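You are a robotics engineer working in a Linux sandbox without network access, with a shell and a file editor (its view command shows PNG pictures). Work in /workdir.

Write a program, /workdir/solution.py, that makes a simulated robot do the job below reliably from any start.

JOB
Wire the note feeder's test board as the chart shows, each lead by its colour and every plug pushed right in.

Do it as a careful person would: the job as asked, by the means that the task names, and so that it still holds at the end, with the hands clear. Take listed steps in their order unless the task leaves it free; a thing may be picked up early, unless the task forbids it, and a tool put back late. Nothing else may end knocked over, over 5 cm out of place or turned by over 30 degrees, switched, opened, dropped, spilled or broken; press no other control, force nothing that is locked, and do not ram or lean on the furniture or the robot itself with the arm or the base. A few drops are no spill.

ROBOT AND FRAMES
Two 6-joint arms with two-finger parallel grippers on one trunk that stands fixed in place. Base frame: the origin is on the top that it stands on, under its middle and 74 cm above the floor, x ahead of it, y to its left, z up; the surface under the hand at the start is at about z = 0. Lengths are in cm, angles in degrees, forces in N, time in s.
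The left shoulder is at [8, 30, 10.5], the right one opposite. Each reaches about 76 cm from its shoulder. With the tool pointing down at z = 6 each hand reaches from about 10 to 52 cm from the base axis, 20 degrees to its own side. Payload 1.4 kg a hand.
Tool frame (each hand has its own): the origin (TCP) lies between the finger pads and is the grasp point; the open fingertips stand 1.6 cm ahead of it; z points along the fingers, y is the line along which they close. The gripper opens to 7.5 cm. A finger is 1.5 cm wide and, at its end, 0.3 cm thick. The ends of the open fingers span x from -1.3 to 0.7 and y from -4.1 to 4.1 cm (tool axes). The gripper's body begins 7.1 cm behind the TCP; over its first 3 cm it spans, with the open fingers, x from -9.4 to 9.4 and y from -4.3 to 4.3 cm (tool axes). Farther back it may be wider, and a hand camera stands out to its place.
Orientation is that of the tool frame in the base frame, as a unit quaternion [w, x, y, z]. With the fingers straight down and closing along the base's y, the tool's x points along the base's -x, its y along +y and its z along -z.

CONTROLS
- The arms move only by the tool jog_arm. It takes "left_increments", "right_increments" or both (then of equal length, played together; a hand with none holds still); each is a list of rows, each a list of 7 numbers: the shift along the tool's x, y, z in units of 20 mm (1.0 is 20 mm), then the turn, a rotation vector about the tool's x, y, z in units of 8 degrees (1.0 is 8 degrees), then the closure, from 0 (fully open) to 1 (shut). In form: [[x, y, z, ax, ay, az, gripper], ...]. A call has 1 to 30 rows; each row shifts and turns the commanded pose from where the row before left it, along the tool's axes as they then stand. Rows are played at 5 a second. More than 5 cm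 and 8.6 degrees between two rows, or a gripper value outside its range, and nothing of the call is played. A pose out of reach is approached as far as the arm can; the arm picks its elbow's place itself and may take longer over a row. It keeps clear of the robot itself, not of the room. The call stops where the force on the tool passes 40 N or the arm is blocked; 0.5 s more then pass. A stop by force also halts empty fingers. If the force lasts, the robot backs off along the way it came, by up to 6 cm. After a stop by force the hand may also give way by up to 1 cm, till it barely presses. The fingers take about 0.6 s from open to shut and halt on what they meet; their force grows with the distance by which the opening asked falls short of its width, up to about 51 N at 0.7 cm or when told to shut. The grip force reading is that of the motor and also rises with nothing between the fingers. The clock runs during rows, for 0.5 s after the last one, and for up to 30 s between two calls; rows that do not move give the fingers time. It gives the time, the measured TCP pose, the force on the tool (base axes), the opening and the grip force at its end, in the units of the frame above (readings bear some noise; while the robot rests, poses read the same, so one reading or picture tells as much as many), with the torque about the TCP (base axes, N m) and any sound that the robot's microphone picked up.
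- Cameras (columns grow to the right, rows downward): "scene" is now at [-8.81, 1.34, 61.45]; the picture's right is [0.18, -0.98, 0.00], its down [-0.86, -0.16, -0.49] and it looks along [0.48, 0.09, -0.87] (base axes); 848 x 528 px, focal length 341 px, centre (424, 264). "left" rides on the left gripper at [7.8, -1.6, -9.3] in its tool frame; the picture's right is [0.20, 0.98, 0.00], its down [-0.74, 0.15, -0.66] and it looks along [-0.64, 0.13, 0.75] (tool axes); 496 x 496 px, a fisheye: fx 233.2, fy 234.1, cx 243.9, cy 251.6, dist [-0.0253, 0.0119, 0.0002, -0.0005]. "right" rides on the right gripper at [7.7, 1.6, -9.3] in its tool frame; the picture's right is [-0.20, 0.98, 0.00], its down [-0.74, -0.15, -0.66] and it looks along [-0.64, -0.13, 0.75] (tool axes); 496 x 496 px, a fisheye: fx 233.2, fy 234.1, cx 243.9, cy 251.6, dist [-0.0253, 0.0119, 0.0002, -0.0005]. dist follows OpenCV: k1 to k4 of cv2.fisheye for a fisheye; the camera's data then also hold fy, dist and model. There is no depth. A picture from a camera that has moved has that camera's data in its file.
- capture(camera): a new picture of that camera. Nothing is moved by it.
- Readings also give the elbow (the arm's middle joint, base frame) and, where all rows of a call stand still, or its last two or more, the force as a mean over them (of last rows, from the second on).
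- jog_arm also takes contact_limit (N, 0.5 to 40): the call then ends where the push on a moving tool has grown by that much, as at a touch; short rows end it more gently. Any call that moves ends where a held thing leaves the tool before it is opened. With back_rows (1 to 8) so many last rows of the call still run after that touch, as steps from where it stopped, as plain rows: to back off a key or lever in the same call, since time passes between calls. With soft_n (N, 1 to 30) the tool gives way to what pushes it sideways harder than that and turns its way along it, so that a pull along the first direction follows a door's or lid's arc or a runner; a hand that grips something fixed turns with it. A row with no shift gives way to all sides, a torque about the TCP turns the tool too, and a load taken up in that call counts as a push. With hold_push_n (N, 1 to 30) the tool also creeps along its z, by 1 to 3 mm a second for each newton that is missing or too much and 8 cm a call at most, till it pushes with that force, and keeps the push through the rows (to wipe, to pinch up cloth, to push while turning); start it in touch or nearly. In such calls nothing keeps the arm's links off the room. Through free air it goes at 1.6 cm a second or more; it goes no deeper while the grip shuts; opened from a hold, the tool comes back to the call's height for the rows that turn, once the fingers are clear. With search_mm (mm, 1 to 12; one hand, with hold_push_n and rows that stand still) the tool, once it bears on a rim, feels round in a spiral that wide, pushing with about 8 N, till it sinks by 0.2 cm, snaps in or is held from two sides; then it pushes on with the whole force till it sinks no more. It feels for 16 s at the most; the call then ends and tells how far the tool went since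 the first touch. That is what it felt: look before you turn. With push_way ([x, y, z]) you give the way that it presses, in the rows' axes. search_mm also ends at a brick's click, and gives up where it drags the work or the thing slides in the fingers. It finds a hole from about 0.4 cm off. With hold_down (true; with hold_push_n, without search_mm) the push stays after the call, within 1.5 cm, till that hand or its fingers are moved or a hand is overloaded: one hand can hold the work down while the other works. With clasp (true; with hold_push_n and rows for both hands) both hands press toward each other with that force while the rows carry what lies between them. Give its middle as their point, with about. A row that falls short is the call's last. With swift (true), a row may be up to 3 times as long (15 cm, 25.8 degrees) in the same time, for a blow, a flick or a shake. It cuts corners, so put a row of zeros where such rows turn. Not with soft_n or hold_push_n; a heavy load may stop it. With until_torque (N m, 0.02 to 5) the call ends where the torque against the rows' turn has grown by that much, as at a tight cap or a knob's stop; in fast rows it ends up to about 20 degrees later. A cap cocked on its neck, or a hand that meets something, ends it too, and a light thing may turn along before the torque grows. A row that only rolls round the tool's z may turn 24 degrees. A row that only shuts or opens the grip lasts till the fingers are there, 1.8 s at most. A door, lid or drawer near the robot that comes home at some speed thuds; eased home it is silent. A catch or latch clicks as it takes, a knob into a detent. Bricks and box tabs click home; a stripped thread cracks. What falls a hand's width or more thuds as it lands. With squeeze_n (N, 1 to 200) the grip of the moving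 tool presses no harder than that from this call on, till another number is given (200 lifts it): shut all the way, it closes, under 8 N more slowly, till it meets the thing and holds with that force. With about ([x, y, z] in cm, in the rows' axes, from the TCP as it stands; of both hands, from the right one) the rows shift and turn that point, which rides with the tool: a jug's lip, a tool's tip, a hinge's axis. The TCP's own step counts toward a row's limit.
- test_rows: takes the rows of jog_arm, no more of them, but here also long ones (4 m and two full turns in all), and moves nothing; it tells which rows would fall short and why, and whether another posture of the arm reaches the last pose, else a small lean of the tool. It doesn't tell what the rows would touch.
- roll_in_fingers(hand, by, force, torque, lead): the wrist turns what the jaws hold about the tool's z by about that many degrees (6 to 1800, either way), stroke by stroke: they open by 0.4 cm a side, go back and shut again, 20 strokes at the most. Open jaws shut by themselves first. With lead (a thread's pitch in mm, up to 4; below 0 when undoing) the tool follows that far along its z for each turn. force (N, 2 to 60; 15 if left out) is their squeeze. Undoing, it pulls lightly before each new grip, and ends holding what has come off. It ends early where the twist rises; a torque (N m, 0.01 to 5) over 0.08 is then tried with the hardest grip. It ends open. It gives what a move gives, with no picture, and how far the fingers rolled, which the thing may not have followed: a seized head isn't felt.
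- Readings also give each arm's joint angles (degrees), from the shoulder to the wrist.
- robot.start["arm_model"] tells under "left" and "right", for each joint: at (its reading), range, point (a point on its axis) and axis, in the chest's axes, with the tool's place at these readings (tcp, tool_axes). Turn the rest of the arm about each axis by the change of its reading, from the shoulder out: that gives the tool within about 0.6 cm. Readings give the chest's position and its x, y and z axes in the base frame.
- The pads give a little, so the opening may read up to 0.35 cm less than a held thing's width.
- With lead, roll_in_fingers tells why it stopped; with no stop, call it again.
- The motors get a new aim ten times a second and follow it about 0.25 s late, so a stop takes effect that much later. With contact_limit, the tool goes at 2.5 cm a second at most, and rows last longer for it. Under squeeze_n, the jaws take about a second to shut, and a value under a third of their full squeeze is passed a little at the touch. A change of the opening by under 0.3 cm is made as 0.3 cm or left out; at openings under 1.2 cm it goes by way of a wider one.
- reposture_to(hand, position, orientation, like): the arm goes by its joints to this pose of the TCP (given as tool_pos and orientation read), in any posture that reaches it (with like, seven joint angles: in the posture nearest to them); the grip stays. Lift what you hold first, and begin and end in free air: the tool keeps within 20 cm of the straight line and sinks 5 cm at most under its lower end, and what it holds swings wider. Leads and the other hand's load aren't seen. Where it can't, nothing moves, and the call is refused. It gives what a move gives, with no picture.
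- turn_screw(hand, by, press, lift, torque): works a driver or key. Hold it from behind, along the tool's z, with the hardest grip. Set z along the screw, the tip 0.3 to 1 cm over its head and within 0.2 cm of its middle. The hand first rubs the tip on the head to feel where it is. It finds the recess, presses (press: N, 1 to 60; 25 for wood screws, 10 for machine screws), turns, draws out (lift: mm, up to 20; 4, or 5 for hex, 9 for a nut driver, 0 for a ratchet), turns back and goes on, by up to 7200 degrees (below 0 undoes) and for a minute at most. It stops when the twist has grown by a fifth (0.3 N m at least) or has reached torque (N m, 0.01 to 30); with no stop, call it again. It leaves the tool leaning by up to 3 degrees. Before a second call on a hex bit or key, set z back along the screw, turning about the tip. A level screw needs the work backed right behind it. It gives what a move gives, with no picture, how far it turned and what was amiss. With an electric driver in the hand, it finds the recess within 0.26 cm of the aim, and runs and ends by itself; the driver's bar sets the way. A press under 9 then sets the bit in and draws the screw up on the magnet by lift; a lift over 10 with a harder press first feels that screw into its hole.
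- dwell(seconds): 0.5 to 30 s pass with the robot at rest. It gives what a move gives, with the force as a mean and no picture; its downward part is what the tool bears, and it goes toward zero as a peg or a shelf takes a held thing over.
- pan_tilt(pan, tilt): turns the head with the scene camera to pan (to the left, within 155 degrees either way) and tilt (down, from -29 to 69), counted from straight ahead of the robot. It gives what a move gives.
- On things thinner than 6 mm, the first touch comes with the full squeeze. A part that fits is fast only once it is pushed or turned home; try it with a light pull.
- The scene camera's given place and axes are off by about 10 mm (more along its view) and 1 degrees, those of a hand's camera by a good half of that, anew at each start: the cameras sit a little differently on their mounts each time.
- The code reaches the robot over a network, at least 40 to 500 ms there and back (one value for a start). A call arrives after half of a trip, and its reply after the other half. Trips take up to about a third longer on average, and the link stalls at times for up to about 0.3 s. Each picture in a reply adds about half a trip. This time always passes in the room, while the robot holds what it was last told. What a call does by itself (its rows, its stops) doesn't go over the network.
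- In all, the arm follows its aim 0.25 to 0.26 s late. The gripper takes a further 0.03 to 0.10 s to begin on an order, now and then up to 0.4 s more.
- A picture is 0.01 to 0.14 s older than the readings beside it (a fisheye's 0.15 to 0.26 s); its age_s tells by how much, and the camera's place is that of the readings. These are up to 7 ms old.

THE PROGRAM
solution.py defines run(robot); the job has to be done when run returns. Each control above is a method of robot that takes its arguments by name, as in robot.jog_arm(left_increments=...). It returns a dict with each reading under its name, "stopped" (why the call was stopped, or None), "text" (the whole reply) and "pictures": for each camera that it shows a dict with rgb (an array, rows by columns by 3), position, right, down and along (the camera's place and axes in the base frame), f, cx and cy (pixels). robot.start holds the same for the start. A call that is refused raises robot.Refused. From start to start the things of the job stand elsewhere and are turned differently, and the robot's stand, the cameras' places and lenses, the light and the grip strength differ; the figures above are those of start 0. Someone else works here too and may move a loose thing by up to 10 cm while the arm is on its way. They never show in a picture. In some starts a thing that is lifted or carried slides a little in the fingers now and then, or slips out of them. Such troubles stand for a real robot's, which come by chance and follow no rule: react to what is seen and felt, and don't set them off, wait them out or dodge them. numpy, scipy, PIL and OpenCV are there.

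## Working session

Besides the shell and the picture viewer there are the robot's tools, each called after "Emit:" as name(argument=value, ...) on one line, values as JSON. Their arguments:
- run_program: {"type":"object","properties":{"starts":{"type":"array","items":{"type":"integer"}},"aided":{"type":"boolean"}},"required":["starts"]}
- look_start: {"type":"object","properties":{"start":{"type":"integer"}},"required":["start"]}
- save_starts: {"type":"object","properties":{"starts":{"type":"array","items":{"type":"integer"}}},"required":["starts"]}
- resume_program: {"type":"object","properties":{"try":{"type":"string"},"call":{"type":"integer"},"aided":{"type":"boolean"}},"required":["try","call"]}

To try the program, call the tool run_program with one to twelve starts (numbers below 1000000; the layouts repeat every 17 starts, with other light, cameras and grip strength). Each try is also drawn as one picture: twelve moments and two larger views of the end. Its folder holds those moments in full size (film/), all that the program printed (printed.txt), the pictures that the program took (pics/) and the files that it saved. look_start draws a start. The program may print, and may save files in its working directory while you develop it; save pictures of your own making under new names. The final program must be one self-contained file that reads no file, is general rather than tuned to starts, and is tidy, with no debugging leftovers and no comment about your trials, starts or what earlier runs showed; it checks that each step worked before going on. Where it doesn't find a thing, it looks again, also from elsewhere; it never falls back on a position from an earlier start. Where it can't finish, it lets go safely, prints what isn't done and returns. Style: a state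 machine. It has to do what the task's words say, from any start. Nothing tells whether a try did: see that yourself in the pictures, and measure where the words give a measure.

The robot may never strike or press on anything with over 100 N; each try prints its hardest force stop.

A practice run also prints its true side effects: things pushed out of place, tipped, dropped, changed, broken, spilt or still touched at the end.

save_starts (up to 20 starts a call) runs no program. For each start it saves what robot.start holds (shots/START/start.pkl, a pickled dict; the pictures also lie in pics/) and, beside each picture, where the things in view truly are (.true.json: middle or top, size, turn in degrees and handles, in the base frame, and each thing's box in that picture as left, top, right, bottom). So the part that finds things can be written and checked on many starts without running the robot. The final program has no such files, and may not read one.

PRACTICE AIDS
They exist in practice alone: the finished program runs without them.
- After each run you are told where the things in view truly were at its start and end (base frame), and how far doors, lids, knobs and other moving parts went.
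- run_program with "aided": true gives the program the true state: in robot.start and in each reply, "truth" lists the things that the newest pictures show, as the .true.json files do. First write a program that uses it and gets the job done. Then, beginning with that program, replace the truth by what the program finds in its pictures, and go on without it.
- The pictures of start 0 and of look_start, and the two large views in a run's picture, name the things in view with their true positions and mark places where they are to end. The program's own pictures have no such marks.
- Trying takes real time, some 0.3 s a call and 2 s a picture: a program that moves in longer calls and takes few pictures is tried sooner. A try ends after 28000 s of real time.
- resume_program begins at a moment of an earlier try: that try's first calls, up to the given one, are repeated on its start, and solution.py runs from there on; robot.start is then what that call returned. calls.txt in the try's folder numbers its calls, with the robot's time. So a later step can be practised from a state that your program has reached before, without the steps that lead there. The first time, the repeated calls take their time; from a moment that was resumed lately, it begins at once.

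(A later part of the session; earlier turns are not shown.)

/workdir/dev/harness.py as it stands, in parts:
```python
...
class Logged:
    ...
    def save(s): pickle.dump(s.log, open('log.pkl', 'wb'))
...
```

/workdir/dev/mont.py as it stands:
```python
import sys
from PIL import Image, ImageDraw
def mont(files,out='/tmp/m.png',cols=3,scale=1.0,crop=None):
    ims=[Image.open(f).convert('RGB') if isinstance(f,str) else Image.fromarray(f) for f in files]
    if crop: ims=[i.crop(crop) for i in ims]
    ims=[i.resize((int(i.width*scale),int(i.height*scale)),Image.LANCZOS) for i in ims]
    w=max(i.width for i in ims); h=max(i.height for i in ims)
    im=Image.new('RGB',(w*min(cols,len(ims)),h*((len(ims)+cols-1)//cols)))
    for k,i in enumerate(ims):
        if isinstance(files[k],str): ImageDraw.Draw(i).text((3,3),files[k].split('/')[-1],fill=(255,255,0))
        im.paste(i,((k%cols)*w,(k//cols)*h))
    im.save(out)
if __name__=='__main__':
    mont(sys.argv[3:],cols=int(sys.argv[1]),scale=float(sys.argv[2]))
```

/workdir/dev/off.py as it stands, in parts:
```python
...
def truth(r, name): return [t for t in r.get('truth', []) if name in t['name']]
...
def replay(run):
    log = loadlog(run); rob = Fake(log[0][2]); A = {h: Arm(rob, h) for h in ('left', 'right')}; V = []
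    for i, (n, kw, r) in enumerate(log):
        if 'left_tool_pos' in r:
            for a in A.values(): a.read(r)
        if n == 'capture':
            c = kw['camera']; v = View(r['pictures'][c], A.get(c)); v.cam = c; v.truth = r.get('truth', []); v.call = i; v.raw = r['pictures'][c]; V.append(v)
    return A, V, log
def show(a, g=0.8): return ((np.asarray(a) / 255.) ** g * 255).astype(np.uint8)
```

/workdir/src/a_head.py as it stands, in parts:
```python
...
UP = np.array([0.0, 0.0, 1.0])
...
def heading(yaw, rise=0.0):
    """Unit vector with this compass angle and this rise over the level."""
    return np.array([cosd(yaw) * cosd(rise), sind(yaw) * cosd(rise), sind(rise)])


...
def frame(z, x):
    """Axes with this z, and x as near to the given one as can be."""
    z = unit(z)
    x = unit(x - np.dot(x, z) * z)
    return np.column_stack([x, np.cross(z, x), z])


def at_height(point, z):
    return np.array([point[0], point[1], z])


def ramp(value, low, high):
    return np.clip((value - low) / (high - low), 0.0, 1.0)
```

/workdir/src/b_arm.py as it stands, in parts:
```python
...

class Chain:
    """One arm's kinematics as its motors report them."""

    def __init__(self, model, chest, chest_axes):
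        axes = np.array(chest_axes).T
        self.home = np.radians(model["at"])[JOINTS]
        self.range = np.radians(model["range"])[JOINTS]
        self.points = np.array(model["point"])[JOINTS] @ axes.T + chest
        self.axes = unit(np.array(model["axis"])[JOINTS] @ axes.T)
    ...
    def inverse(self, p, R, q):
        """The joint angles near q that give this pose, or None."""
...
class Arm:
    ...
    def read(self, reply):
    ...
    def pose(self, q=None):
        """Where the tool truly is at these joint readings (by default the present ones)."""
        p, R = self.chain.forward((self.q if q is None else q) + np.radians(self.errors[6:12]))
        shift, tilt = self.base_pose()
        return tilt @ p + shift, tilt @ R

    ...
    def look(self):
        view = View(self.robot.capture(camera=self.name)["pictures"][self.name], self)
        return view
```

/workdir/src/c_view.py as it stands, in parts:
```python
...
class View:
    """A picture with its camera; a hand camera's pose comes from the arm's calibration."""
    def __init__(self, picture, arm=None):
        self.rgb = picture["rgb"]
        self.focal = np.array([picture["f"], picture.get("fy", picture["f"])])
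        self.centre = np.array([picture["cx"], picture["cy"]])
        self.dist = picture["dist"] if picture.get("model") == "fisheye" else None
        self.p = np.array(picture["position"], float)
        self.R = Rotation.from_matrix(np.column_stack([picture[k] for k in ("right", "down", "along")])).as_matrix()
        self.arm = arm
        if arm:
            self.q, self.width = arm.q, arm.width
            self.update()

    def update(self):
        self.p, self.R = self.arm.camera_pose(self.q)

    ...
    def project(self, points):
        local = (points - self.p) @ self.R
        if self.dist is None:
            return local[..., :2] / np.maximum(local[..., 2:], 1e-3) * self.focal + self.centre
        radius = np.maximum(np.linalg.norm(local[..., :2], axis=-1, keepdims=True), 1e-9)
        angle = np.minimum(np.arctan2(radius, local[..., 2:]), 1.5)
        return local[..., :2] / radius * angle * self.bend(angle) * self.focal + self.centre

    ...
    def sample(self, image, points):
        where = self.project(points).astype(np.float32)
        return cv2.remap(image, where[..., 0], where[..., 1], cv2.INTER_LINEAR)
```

View /tmp/m.png

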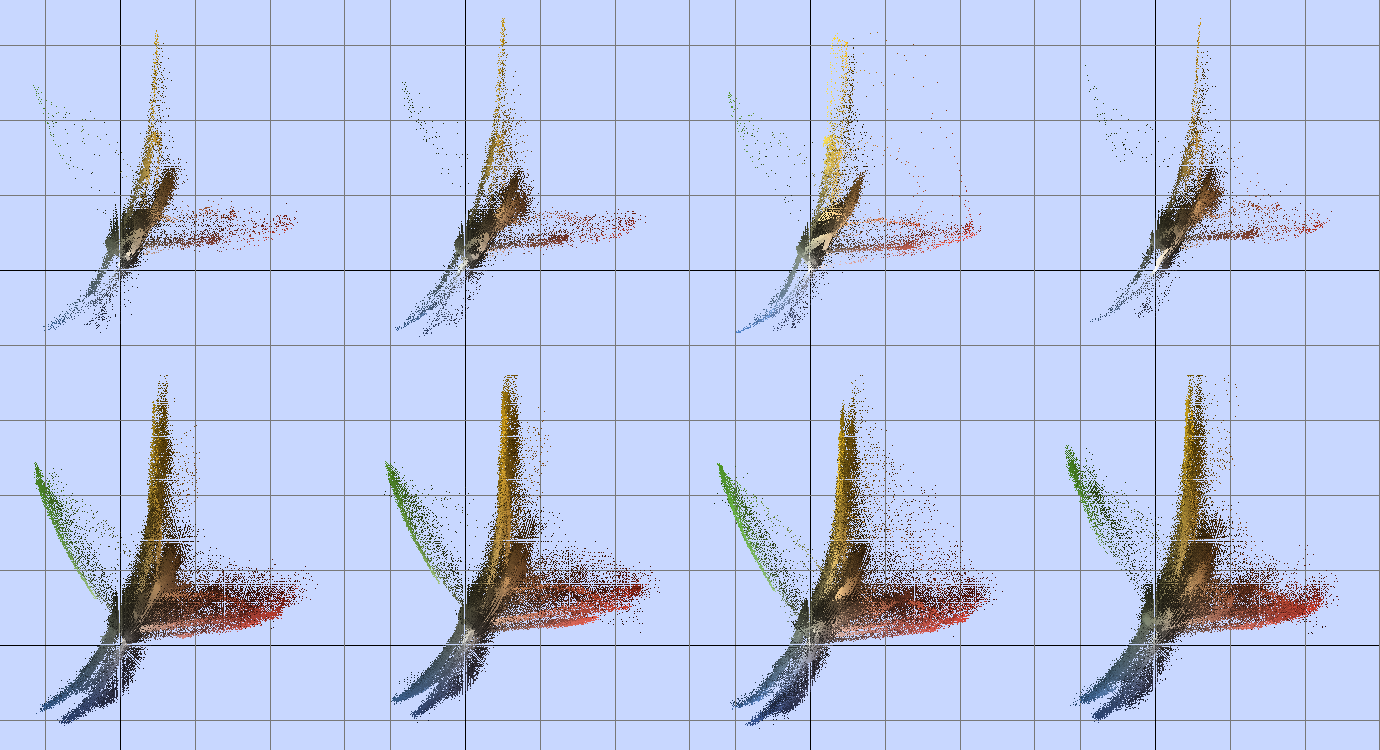

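```bash
cd /workdir/src && python3 - <<'E'
s=open('c_view.py').read()
s=s.replace('''        self.arm = arm
        if arm:
            self.q, self.width = arm.q, arm.width
            self.update()
''','''        self.arm, self.cache = arm, {}
        if arm:
            tool = self.R @ arm.mount[1].T
            self.q = arm.chain.inverse(self.p - tool @ arm.mount[0], tool, arm.q)
            self.q, self.width = arm.q if self.q is None else self.q, arm.width
            self.update()
''')
s=s.rstrip('\n')+'''

    def level(self, image, centre, reach, step):
        """The image as seen from above on the level of centre; rows run along y, columns along x."""
        return self.sample(image, level_grid(centre, reach, step))

    def cached(self, key, make):
        if key not in self.cache:
            self.cache[key] = make()
        return self.cache[key]

    def logs(self):
        """Log brightness of green, and the log ratios red to green and green to blue."""
        def make():
            red, green, blue = cv2.split(np.log(cv2.GaussianBlur(self.rgb.astype(np.float32), (0, 0), 0.6) + 8))
            return green, red - green, green - blue
        return self.cached("logs", make)

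    def hidden(self, solids):
        """Mask of the pixels that these convex solids cover."""
        mask = np.zeros(self.rgb.shape[:2], np.uint8)
        for corners in solids:
            edges = np.array([np.linspace(a, b, 5) for a, b in itertools.combinations(corners, 2)])
            cv2.fillConvexPoly(mask, cv2.convexHull(self.project(edges.reshape(-1, 3)).round().astype(np.int32)), 1)
        return mask

    def clear(self):
        """1 where the picture shows the room, 0 on the camera's own gripper and outside its lens."""
        def make():
            if self.arm is None:
                return np.ones(self.rgb.shape[:2], np.float32)
            p, R = self.arm.pose(self.q)
            own = cv2.dilate(self.hidden([p + s @ R.T for s in gripper_solids(self.width)]), np.ones((9, 9), np.uint8))
            rows, columns = np.indices(own.shape)
            lens = np.hypot(columns - self.centre[0], rows - self.centre[1]) < 0.495 * own.shape[1]
            return (lens & (own == 0)).astype(np.float32)
        return self.cached("clear", make)


def level_grid(centre, reach, step):
    ticks = np.arange(-round(reach / step), round(reach / step) + 1) * step
    x, y = np.meshgrid(ticks, ticks)
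    return centre + np.stack([x, y, 0 * x], -1)


def peak(scores):
    """Row and column of the highest score, to a fraction of a cell; None at the border."""
    j, i = np.unravel_index(scores.argmax(), scores.shape)
    if not (0 < j < scores.shape[0] - 1 and 0 < i < scores.shape[1] - 1):
        return None
    lines = scores[j - 1:j + 2, i], scores[j, i - 1:i + 2]
    return np.array([j, i]) + [(a - c) / min(2 * (a + c - 2 * b), -1e-9) for a, b, c in lines]


'''
open('c_view.py','w').write(s)
s=open('b_arm.py').read()
s=s.replace('''class Chain:''','''def gripper_solids(opening):
    """The two fingers and the gripper's body as convex solids in the tool frame."""
    finger = np.array([(0.1, 0, 1.6), (0.1, 0.25, 1.6), (-0.7, 0, 1.6), (-0.7, 0.25, 1.6),
                       (0.5, 0, -5.5), (0.5, 2.8, -5.5), (-6.0, 0, -5.5), (-6.0, 2.8, -5.5)])
    body = np.array(list(itertools.product((-9.4, 0.3), (-4.6, 4.6), (-5.8, -20.0))))
    return [(finger + (0, opening / 2, 0)) * (1, side, 1) for side in (1, -1)] + [body]


class Chain:''')
s=s.replace('''        view = View(self.robot.capture(camera=self.name)["pictures"][self.name], self)
        return view
''','''        return View(self.robot.capture(camera=self.name)["pictures"][self.name], self)
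''')
open('b_arm.py','w').write(s)
E
cat > d_board.py <<'E'
# --------------------------------------------------------------------------- board and chart

BOARD_HALF = np.array([18.0, 10.5])
BOARD_TOP = 2.7
BLOCK_HALF = np.array([5.25, 1.25])
BLOCK_TOP = 4.7
BLOCKS = [(u, v) for v in (3, -3) for u in (-9, 9)]
SOCKETS = {"BATTERY +": (-11, 3), "BATTERY -": (-7, 3), "MOTOR -": (7, 3), "MOTOR +": (11, 3),
           "SWITCH IN": (-11, -3), "SWITCH OUT": (-7, -3), "BUTTON IN": (7, -3), "BUTTON OUT": (11, -3)}
RING_RADIUS = 0.62


class Board:
    """The board's pose: u runs to its right, v to its far side."""

    def __init__(self, x, y, yaw):
        self.centre, self.yaw = np.array([x, y, 0.0]), yaw
        self.axes = np.column_stack([heading(yaw), heading(yaw + 90), UP])

    def point(self, u, v, z=0.0):
        return self.centre + self.axes @ (u, v, z)

    def local(self, points):
        return (points - self.centre) @ self.axes

    def socket(self, name):
        return self.point(*SOCKETS[name], BLOCK_TOP)

    def beyond(self, points):
        """How far points lie outside the board's outline; below 0 over the board."""
        return (np.abs(self.local(points)[..., :2]) - BOARD_HALF).max(-1)

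    def beyond_blocks(self, points):
        local = self.local(points)[..., None, :2]
        return (np.abs(local - BLOCKS) - BLOCK_HALF).max(-1).min(-1)


def locate_board(view, centre, reach, yaws):
    """Match the orange top and the four white blocks; gives the best pose and a score up to 1."""
    step, half = 0.3, 23.1
    _, rg, gb = view.logs()
    orange = (2 * ramp(rg + gb, 0.42, 0.62) - 1).astype(np.float32) * view.clear()
    maps = [view.level(orange, at_height(centre, z), reach + half, step) for z in (BOARD_TOP, BLOCK_TOP)]
    grid, best = level_grid(np.zeros(3), half, step), (-1.0, None)
    for yaw in yaws:
        board = Board(0, 0, yaw)
        edge, block = board.beyond(grid), board.beyond_blocks(grid)
        score = 0
        for image, (plus, minus) in zip(maps, (((edge < 0) & (edge > -2), (edge > 0) & (edge < 2)),
                                               ((block > 0.3) & (block < 1.8), block < 0))):
            pattern = (plus / plus.sum() - minus / minus.sum()).astype(np.float32)
            score = score + cv2.matchTemplate(image, pattern, cv2.TM_CCORR) / 4
        j, i = np.unravel_index(score.argmax(), score.shape)
        if score[j, i] > best[0]:
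            x, y, _ = level_grid(centre, reach, step)[j, i]
            best = float(score[j, i]), Board(x, y, yaw)
    return best[1], best[0]


def find_ring(view, where, reach):
    """The pixel of the socket ring within reach of this place, or None."""
    step, half = 0.04, 0.88
    radius = np.linalg.norm(level_grid(np.zeros(3), half, step), axis=-1)
    pattern = ramp(radius, RING_RADIUS - 0.06, RING_RADIUS + 0.06).astype(np.float32)
    green = view.level(view.rgb[..., 1].astype(np.float32), where, reach + half, step)
    scores = cv2.matchTemplate(green, pattern, cv2.TM_CCOEFF_NORMED)
    cell = peak(scores)
    if cell is None or scores.max() < 0.75:
        return None
    point = where + step * np.r_[cell[::-1] - scores.shape[0] // 2, 0]
    return view.project(point) if view.level(view.clear(), point, half, 0.2).min() > 0.5 else None


def find_rings(view, board, reach, names=SOCKETS):
    found = {name: find_ring(view, board.socket(name), reach) for name in names}
    return {name: pixel for name, pixel in found.items() if pixel is not None}


def calibrate(arm, sightings, board, move_board):
    """Fit the arm's errors (and the board's pose) to the rings seen; gives the board and the misses in pixels."""
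    count = len(arm.errors)

    def unpack(x):
        arm.errors = x[:count] * arm.SPREAD
        return Board(*(np.r_[board.centre[:2], board.yaw] + x[count:])) if move_board else board

    def misses(x):
        placed, out = unpack(x), []
        for view, rings in sightings:
            view.update()
            out.append(view.project(np.array([placed.socket(name) for name in rings])) - list(rings.values()))
        return np.vstack(out)

    def residuals(x):
        miss = misses(x) / 0.5
        return np.r_[(miss / (1 + (miss ** 2).sum(1, keepdims=True) / 6) ** 0.25).ravel(), x[:count]]

    x = least_squares(residuals, np.r_[arm.errors / arm.SPREAD, np.zeros(3 * move_board)], max_nfev=25).x
    return unpack(x), np.linalg.norm(misses(x), axis=1)


E
cd ../dev; cat > t1.py <<'E'
exec(open('/workdir/dev/off.py').read())
import time
ims=[]
for s in (2,5,8,12):
    A,V,log=replay(f'018_start{s}'); L=A['left']; bd=truth(log[0][2],'board')[0]
    t=time.time(); B,sc=locate_board(V[0],np.array([32,15,0.]),45,range(-180,0,4)); print(s,'scene',B.centre-bd['centre'],B.yaw-bd['yaw'],round(sc,2),round(time.time()-t,2))
    S=[]
    for v in V[2:]:
        v.update(); b,sc=locate_board(v,B.centre,5,B.yaw+np.arange(-8,9,2)); r=find_rings(v,b,1.5)
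        if len(r)>=4:
            S.append((v,r)); B,m=calibrate(L,S,B,True)
        print('   ',(b.centre-B.centre)[:2],round(b.yaw-B.yaw,1),round(sc,2),len(r),end=' |')
    for it in range(2):
        for v in V[2:]: v.cache.pop('clear',None)
        S=[(v,find_rings(v,B,0.3)) for v in V[2:]]; B,m=calibrate(L,S,B,True)
    print('\n  err',L.errors,'miss',np.median(m).round(2),np.sort(m)[-4:],len(m),B.centre-bd['centre'],round(B.yaw-bd['yaw'],2),round(time.time()-t,1))
    for v in (V[2],V[5]):
        im=show(v.rgb); im[v.clear()==0,2]=140
        for n,p in find_rings(v,B,0.3).items(): cv2.circle(im,tuple(p.round().astype(int)),2,(0,255,0),-1)
        ims.append(np.rot90(im,2))
    if s==8:
        g=level_grid(np.zeros(3),20,0.04)[200:800]; top=V[2].sample(V[2].rgb,B.centre+(g*[1,-1,1]+[0,0,4.7])@B.axes.T)
        for k in range(0,1001,25): top[::5,k]=255
        for k in range(0,600,25): top[k,::5]=255
        Image.fromarray(top).save('/tmp/s.png')
mont(ims,cols=4,scale=0.9)
E
python3 t1.py
```

```text
2 scene [-0.7 -1.3 -3. ] 1.0 0.76 0.44
    [ 0.43 -0.19] -0.6 0.59 7 |    [-0.48  0.83] -0.1 0.78 8 |    [ 0.16 -0.4 ] -0.0 0.77 8 |    [ 0.07 -0.06] -0.2 0.54 6 |    [-0.18  0.01] 0.8 0.78 8 |    [-0.01  0.01] 0.1 0.69 8 |    [-0.06  0.29] 0.1 0.73 6 |    [0.49 0.03] 0.5 0.56 5 |    [ 0.02 -0.3 ] 0.3 0.74 6 |    [-0.31  0.28] 0.0 0.73 8 |    [ 0.  -0.6] 0.0 0.2 1 |
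  err [ 0.16  0.2   0.23  0.01  0.27  0.89 -0.   -0.39  0.03  1.2   1.03 -0.47  0.    0.   -0.58  0.08 -0.34 -0.  ] miss 0.54 [1.53 1.55 1.56 1.68] 71 [-0.51  0.32 -3.  ] 0.31 3.8
5 scene [-0.7  0.8 -3.1] -2.0 0.68 0.44
    [-0.34  0.67] -0.1 0.68 8 |    [-0.38  0.38] 0.6 0.79 8 |    [ 0.08 -0.77] 0.2 0.69 8 |    [-0.45 -0.36] -1.3 0.5 5 |    [-0.29  0.36] 1.0 0.58 7 |    [0.45 0.12] 0.4 0.62 5 |    [0.02 0.02] 0.1 0.62 6 |    [-0.07 -0.01] 0.1 0.56 5 |    [0.3 0. ] 0.0 0.52 3 |    [ 0.37 -0.28] 0.0 0.67 5 |    [ 0.9 -0.6] -2.0 0.1 0 |Traceback (most recent call last):
  File "/workdir/dev/t1.py", line 15, in <module>
    S=[(v,find_rings(v,B,0.3)) for v in V[2:]]; B,m=calibrate(L,S,B,True)
                                                    ~~~~~~~~~^^^^^^^^^^^^
  File "/workdir/src/d_board.py", line 98, in calibrate
    x = least_squares(residuals, np.r_[arm.errors / arm.SPREAD, np.zeros(3 * move_board)], max_nfev=25).x
        ~~~~~~~~~~~~~^^^^^^^^^^^^^^^^^^^^^^^^^^^^^^^^^^^^^^^^^^^^^^^^^^^^^^^^^^^^^^^^^^^^^^^^^^^^^^^^^^
    return func(*args, **kwargs)
    vector_fun = VectorFunction(
        fun_wrapped,
    ...<6 lines>...
        workers=workers
    )
    self._update_fun()
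    ~~~~~~~~~~~~~~~~^^
    self.f = self.fun_wrapped(xp_copy(self.x))
             ~~~~~~~~~~~~~~~~^^^^^^^^^^^^^^^^^
    return np.atleast_1d(self.fun(x))
                         ~~~~~~~~^^^
    return self.f(x, *self.args, **self.kwargs)
           ~~~~~~^^^^^^^^^^^^^^^^^^^^^^^^^^^^^^
  File "/workdir/src/d_board.py", line 95, in residuals
    miss = misses(x) / 0.5
           ~~~~~~^^^
  File "/workdir/src/d_board.py", line 91, in misses
    out.append(view.project(np.array([placed.socket(name) for name in rings])) - list(rings.values()))
               ~~~~~~~~~~~~^^^^^^^^^^^^^^^^^^^^^^^^^^^^^^^^^^^^^^^^^^^^^^^^^^^
  File "/workdir/src/c_view.py", line 27, in project
    local = (points - self.p) @ self.R
             ~~~~~~~^~~~~~~~
ValueError: operands could not be broadcast together with shapes (0,) (3,) 
```

View /tmp/m.png

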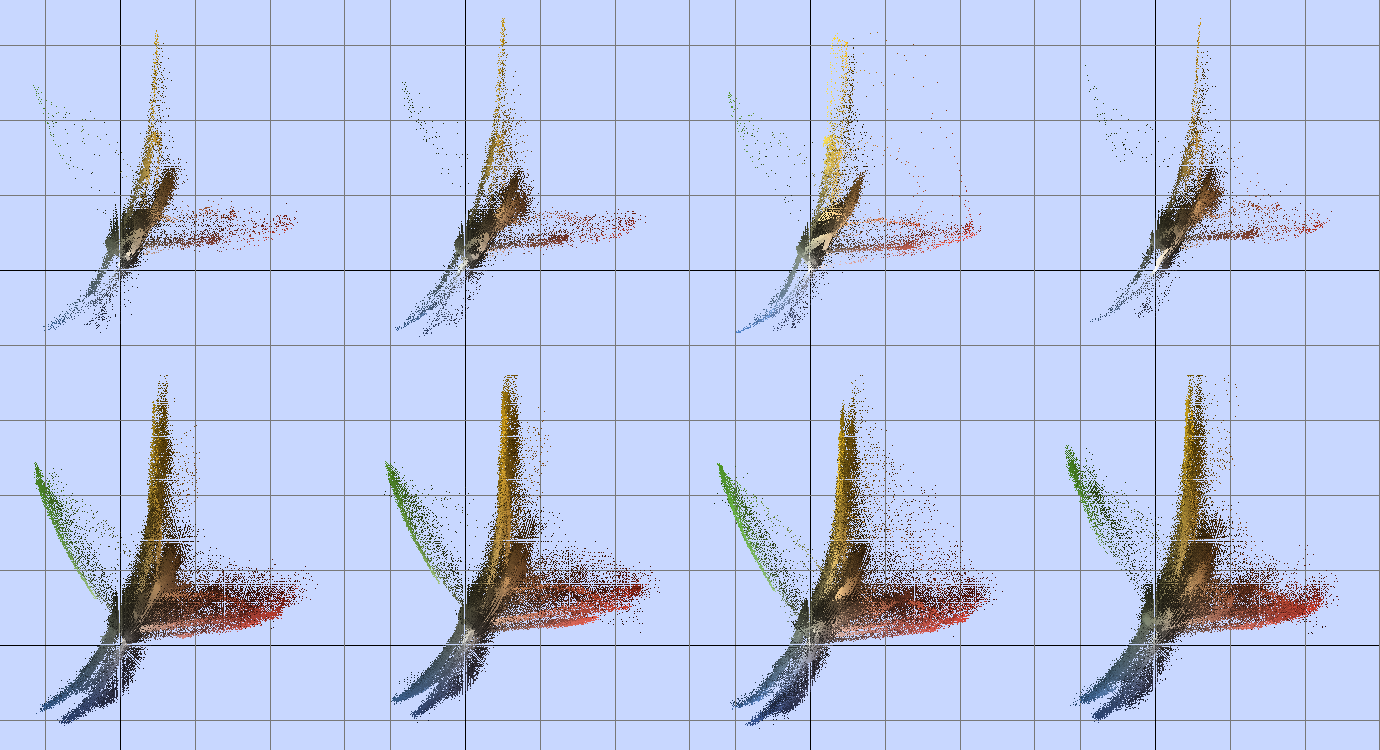

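View /tmp/s.png

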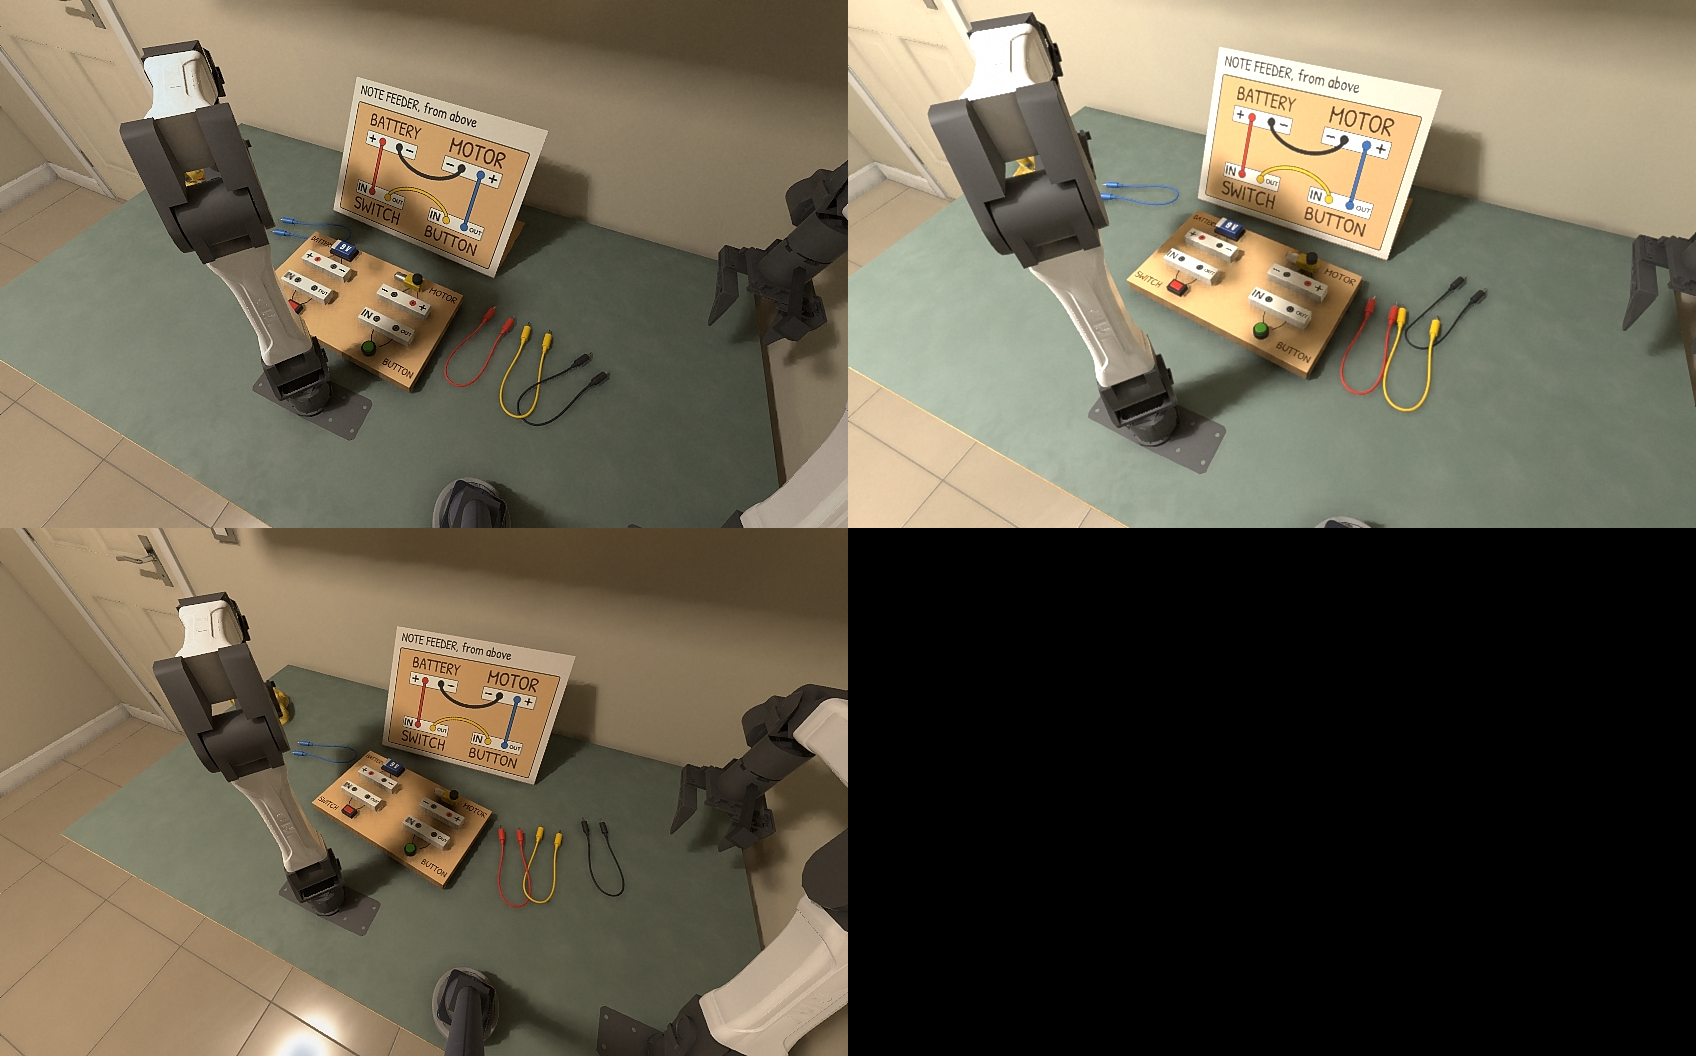

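```bash
cd /workdir; ls; ls src dev runs; wc -l src/*.py dev/*.py; cat src/a_head.py src/b_arm.py
```

```text
dev
pics
runs
shots
solution.py
src
start0
dev:
b1.py
b2.py
b3.py
build.sh
cal2.py
cal_s2.pkl
cam.py
chk.py
e1.py
e10.py
e11.py
e12.py
e13.py
e14.py
e2.py
e3.py
e4.py
e5.py
e6.py
e7.py
e8.py
e9.py
f1.py
f2.py
f3.py
g1.py
harness.py
kin1.py
kin2.py
lib0.py
model2.py
mont.py
off.py
show.py
t1.py

runs:
002_start2
003_start2
004_start2
005_start2
006_start2
007_start2
008_start2
009_start2
010_start2
011_start2
012_start2
013_start2
014_start2
015_start2
016_start2
017_start2
018_start12
018_start2
018_start5
018_start8

src:
a_head.py
b_arm.py
c_view.py
d_board.py
   72 src/a_head.py
  191 src/b_arm.py
  104 src/c_view.py
  101 src/d_board.py
   13 dev/b1.py
   63 dev/b2.py
   26 dev/b3.py
   43 dev/cal2.py
   35 dev/cam.py
   12 dev/chk.py
   31 dev/e1.py
   21 dev/e10.py
   24 dev/e11.py
   28 dev/e12.py
   36 dev/e13.py
   25 dev/e14.py
   18 dev/e2.py
   24 dev/e3.py
   25 dev/e4.py
   22 dev/e5.py
   24 dev/e6.py
   26 dev/e7.py
   27 dev/e8.py
   18 dev/e9.py
   15 dev/f1.py
   14 dev/f2.py
   23 dev/f3.py
   50 dev/g1.py
   16 dev/harness.py
   25 dev/kin1.py
   23 dev/kin2.py
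  127 dev/lib0.py
    7 dev/model2.py
   14 dev/mont.py
   26 dev/off.py
   21 dev/show.py
   26 dev/t1.py
 1396 total
"""Wire the note feeder's test board as its chart shows.

The left hand picks each plug up from above.  The right hand then holds it by the pin while the
left hand takes it again from behind, and the left hand pushes it into its socket.  Both hand
cameras are first calibrated on the board's sockets.

Lengths are in cm and forces in N.  Angles are in degrees, joint vectors in radians.  World poses
are those of the base frame, with the table top at z = 0.
"""
import itertools
import math

import cv2
import numpy as np
from scipy import ndimage
from scipy.optimize import least_squares, minimize
from scipy.spatial.transform import Rotation

UP = np.array([0.0, 0.0, 1.0])


class Setback(Exception):
    """A step did not work; the message says what was seen or felt."""


# ---------------------------------------------------------------------------------- geometry

def unit(v):
    v = np.asarray(v, float)
    return v / np.linalg.norm(v, axis=-1, keepdims=True)


def cosd(angle):
    return math.cos(math.radians(angle))


def sind(angle):
    return math.sin(math.radians(angle))


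def heading(yaw, rise=0.0):
    """Unit vector with this compass angle and this rise over the level."""
    return np.array([cosd(yaw) * cosd(rise), sind(yaw) * cosd(rise), sind(rise)])


def yaw_of(v):
    return math.degrees(math.atan2(v[1], v[0]))


def turn(rotvec):
    return cv2.Rodrigues(np.asarray(rotvec, float))[0]


def rotvec(R):
    return Rotation.from_matrix(R).as_rotvec()


def frame(z, x):
    """Axes with this z, and x as near to the given one as can be."""
    z = unit(z)
    x = unit(x - np.dot(x, z) * z)
    return np.column_stack([x, np.cross(z, x), z])


def at_height(point, z):
    return np.array([point[0], point[1], z])


def ramp(value, low, high):
    return np.clip((value - low) / (high - low), 0.0, 1.0)


# -------------------------------------------------------------------------------------- arms

JOINTS = [0, 1, 3, 4, 5, 6]                       # the readings list one joint that never moves
JOINT_STIFFNESS = np.array([80.0, 80, 80, 10, 10, 10])          # N m per radian
FULL_OPENING = 7.5
FINGERTIP = np.array([-0.3, 0.0, 1.6])            # tool frame, midway between the two tips


def hand_points(opening):
    """Points of the tool frame that outline fingers, gripper body, wrist and camera."""
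    half = opening / 2
    side = [(-0.3, half + 0.3, 1.6), (-1.0, half + 1.2, -1.0), (-4.0, half + 1.8, -2.8),
            (-8.3, min(half + 2.5, 4.3), -4.5), (-9.4, 4.3, -7.1), (0.5, 4.3, -7.1),
            (-8.0, 4.0, -19.0), (0.0, 4.0, -19.0), (9.2, 2.8, -8.0), (9.2, 2.8, -10.8)]
    return np.array([(x, s * y, z) for x, y, z in side for s in (1, -1)])


def gripper_solids(opening):
    """The two fingers and the gripper's body as convex solids in the tool frame."""
    finger = np.array([(0.1, 0, 1.6), (0.1, 0.25, 1.6), (-0.7, 0, 1.6), (-0.7, 0.25, 1.6),
                       (0.5, 0, -5.5), (0.5, 2.8, -5.5), (-6.0, 0, -5.5), (-6.0, 2.8, -5.5)])
    body = np.array(list(itertools.product((-9.4, 0.3), (-4.6, 4.6), (-5.8, -20.0))))
    return [(finger + (0, opening / 2, 0)) * (1, side, 1) for side in (1, -1)] + [body]


class Chain:
    """One arm's kinematics as its motors report them."""

    def __init__(self, model, chest, chest_axes):
        axes = np.array(chest_axes).T
        self.home = np.radians(model["at"])[JOINTS]
        self.range = np.radians(model["range"])[JOINTS]
        self.points = np.array(model["point"])[JOINTS] @ axes.T + chest
        self.axes = unit(np.array(model["axis"])[JOINTS] @ axes.T)
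        self.tcp = axes @ model["tcp"] + chest
        self.tool = Rotation.from_matrix(axes @ np.array(model["tool_axes"]).T).as_matrix()

    def forward(self, q, jacobian=False):
        R, t, points, axes = np.eye(3), np.zeros(3), [], []
        for point, axis, angle in zip(self.points, self.axes, q - self.home):
            points.append(R @ point + t)
            axes.append(R @ axis)
            R = R @ turn(axis * angle)
            t = points[-1] - R @ point
        p, R = R @ self.tcp + t, R @ self.tool
        if jacobian:
            return p, R, np.vstack([np.cross(axes, p - np.array(points)).T, np.transpose(axes)])
        return p, R

    def inverse(self, p, R, q):
        """The joint angles near q that give this pose, or None."""
        weight = np.array([1, 1, 1, 15, 15, 15.0])
        for _ in range(30):
            here, axes, J = self.forward(q, jacobian=True)
            error = weight * np.r_[p - here, cv2.Rodrigues(R @ axes.T)[0].ravel()]
            if np.linalg.norm(error) < 0.005:
                return q
            J = weight[:, None] * J
            step = J.T @ np.linalg.solve(J @ J.T + 0.3 * np.eye(6), error)
            q = q + step * min(1.0, 0.5 / np.abs(step).max())
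        return None

    def margin(self, q):
        """Degrees to the nearest joint limit."""
        return np.degrees(np.minimum(q - self.range[:, 0], self.range[:, 1] - q).min())


class Arm:
    """One arm: its readings, its calibration and the commands sent to it."""

    # Calibration vector: camera shift and turn, joint offsets, shift and turn of the base.
    SPREAD = np.array([0.8] * 3 + [1.5] * 3 + [1.5] * 5 + [1.0] + [0.5] * 3 + [0.5] * 3)

    def __init__(self, robot, name):
        start = robot.start
        self.robot, self.name = robot, name
        self.chain = Chain(start["arm_model"][name], start["chest position"], start["chest axes"])
        self.base = at_height(self.chain.points[0], 0.0)
        self.errors = np.zeros(len(self.SPREAD))
        self.lag = np.radians([0.3, 0.5, 0.5, 0.6, 0.5, 0.5])     # how far friction holds a joint back
        self.read(start)
        self.aim = self.q
        self.opening = FULL_OPENING
        p, R = self.chain.forward(self.q)
        camera = View(start["pictures"][name])
        self.mount = R.T @ (camera.p - p), R.T @ camera.R

    def read(self, reply):
        w, x, y, z = reply[self.name + "_orientation"]
        coarse = np.radians(reply[self.name + "_joint angles"])[JOINTS]
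        fine = self.chain.inverse(np.array(reply[self.name + "_tool_pos"]),
                                  Rotation.from_quat([x, y, z, w]).as_matrix(), coarse)
        self.q = coarse if fine is None else fine
        self.width = reply[self.name + "_width"]
        self.force = np.array(reply[self.name + "_force"])

    def base_pose(self):
        R = turn(np.radians(self.errors[15:18]))
        return self.base + self.errors[12:15] - R @ self.base, R

    def pose(self, q=None):
        """Where the tool truly is at these joint readings (by default the present ones)."""
        p, R = self.chain.forward((self.q if q is None else q) + np.radians(self.errors[6:12]))
        shift, tilt = self.base_pose()
        return tilt @ p + shift, tilt @ R

    def camera_pose(self, q):
        p, R = self.pose(q)
        return p + R @ (self.mount[0] + self.errors[:3]), R @ turn(np.radians(self.errors[3:6])) @ self.mount[1]

    def place(self, point):
        """A point of the tool frame in the world."""
        p, R = self.pose()
        return p + R @ point

    def solve(self, p, R, near=None, margin=2.0):
        """Joint readings at which the tool truly has this pose, or None."""
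        shift, tilt = self.base_pose()
        offsets = np.radians(self.errors[6:12])
        p, R = tilt.T @ (p - shift), tilt.T @ R
        if near is None:
            near = self.chain.home.copy()
            bearing = math.radians(yaw_of(p - 17 * R[:, 2] - self.base))
            near[0] = bearing * self.chain.axes[0, 2]
            twist = self.chain.forward(near)[1].T @ R
            near[5] -= math.atan2(twist[1, 0] - twist[0, 1], twist[0, 0] + twist[1, 1])
        q = self.chain.inverse(p, R, near + offsets)
        if q is None:
            return None
        q = (q - offsets + math.pi) % (2 * math.pi) - math.pi
        return q if self.chain.margin(q) >= margin else None

    def need(self, p, R):
        q = self.solve(p, R, self.q, margin=0.5)
        if q is None:
            raise Setback(f"the {self.name} arm cannot reach {np.round(p, 1)}")
        return q

    def rows(self, path, speed):
        """jog_arm rows that take the commanded pose through these joint vectors."""
        rows, last = [], self.aim
        for goal in path:
            count = 1
            while True:
                poses = [self.chain.forward(last + (goal - last) * i / count) for i in range(count + 1)]
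                steps = np.array([[*(Ra.T @ (b - a) / 2), *(np.degrees(rotvec(Ra.T @ Rb)) / 8)]
                                  for (a, Ra), (b, Rb) in zip(poses, poses[1:])])
                load = max(np.linalg.norm(steps[:, :3], axis=1).max() * 10 / speed,
                           np.linalg.norm(steps[:, 3:], axis=1).max())
                if load <= 1:
                    break
                count = int(count * load) + 1
            rows += steps.tolist()
            last = goal
        return rows

    def send(self, rows, **options):
        """Play the rows; False if the arm was stopped or fell short."""
        closure = 1 - self.opening / FULL_OPENING
        for i in range(0, len(rows), 30):
            part = [[*map(float, row), float(closure)] for row in rows[i:i + 30]]
            reply = self.robot.jog_arm(**{self.name + "_increments": part}, **options)
            self.read(reply)
            if reply["stopped"] or any("out of reach" in key for key in reply):
                self.aim = self.q
                return False
        return True

    def follow(self, path, speed=14.0, rest=1, **options):
        """Command these joint vectors in turn, at so many cm a second; False if stopped."""
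        rows = self.rows(path, speed) + [[0.0] * 6] * rest
        self.aim = path[-1]
        return self.send(rows, **options)

    def lead(self, q, start):
        """The command that brings the joints from start to q against their friction."""
        return q + self.lag * np.clip((q - start) / math.radians(0.25), -1, 1)

    def go(self, q, via=(), **options):
        """Move through free air to q."""
        if not self.follow([*via, self.lead(q, via[-1] if len(via) else self.q)], **options):
            raise Setback(f"the {self.name} arm was stopped on its way")

    def grip(self, opening, **options):
        self.opening = opening
        self.send([[0.0] * 6], **options)

    def look(self):
        return View(self.robot.capture(camera=self.name)["pictures"][self.name], self)
```

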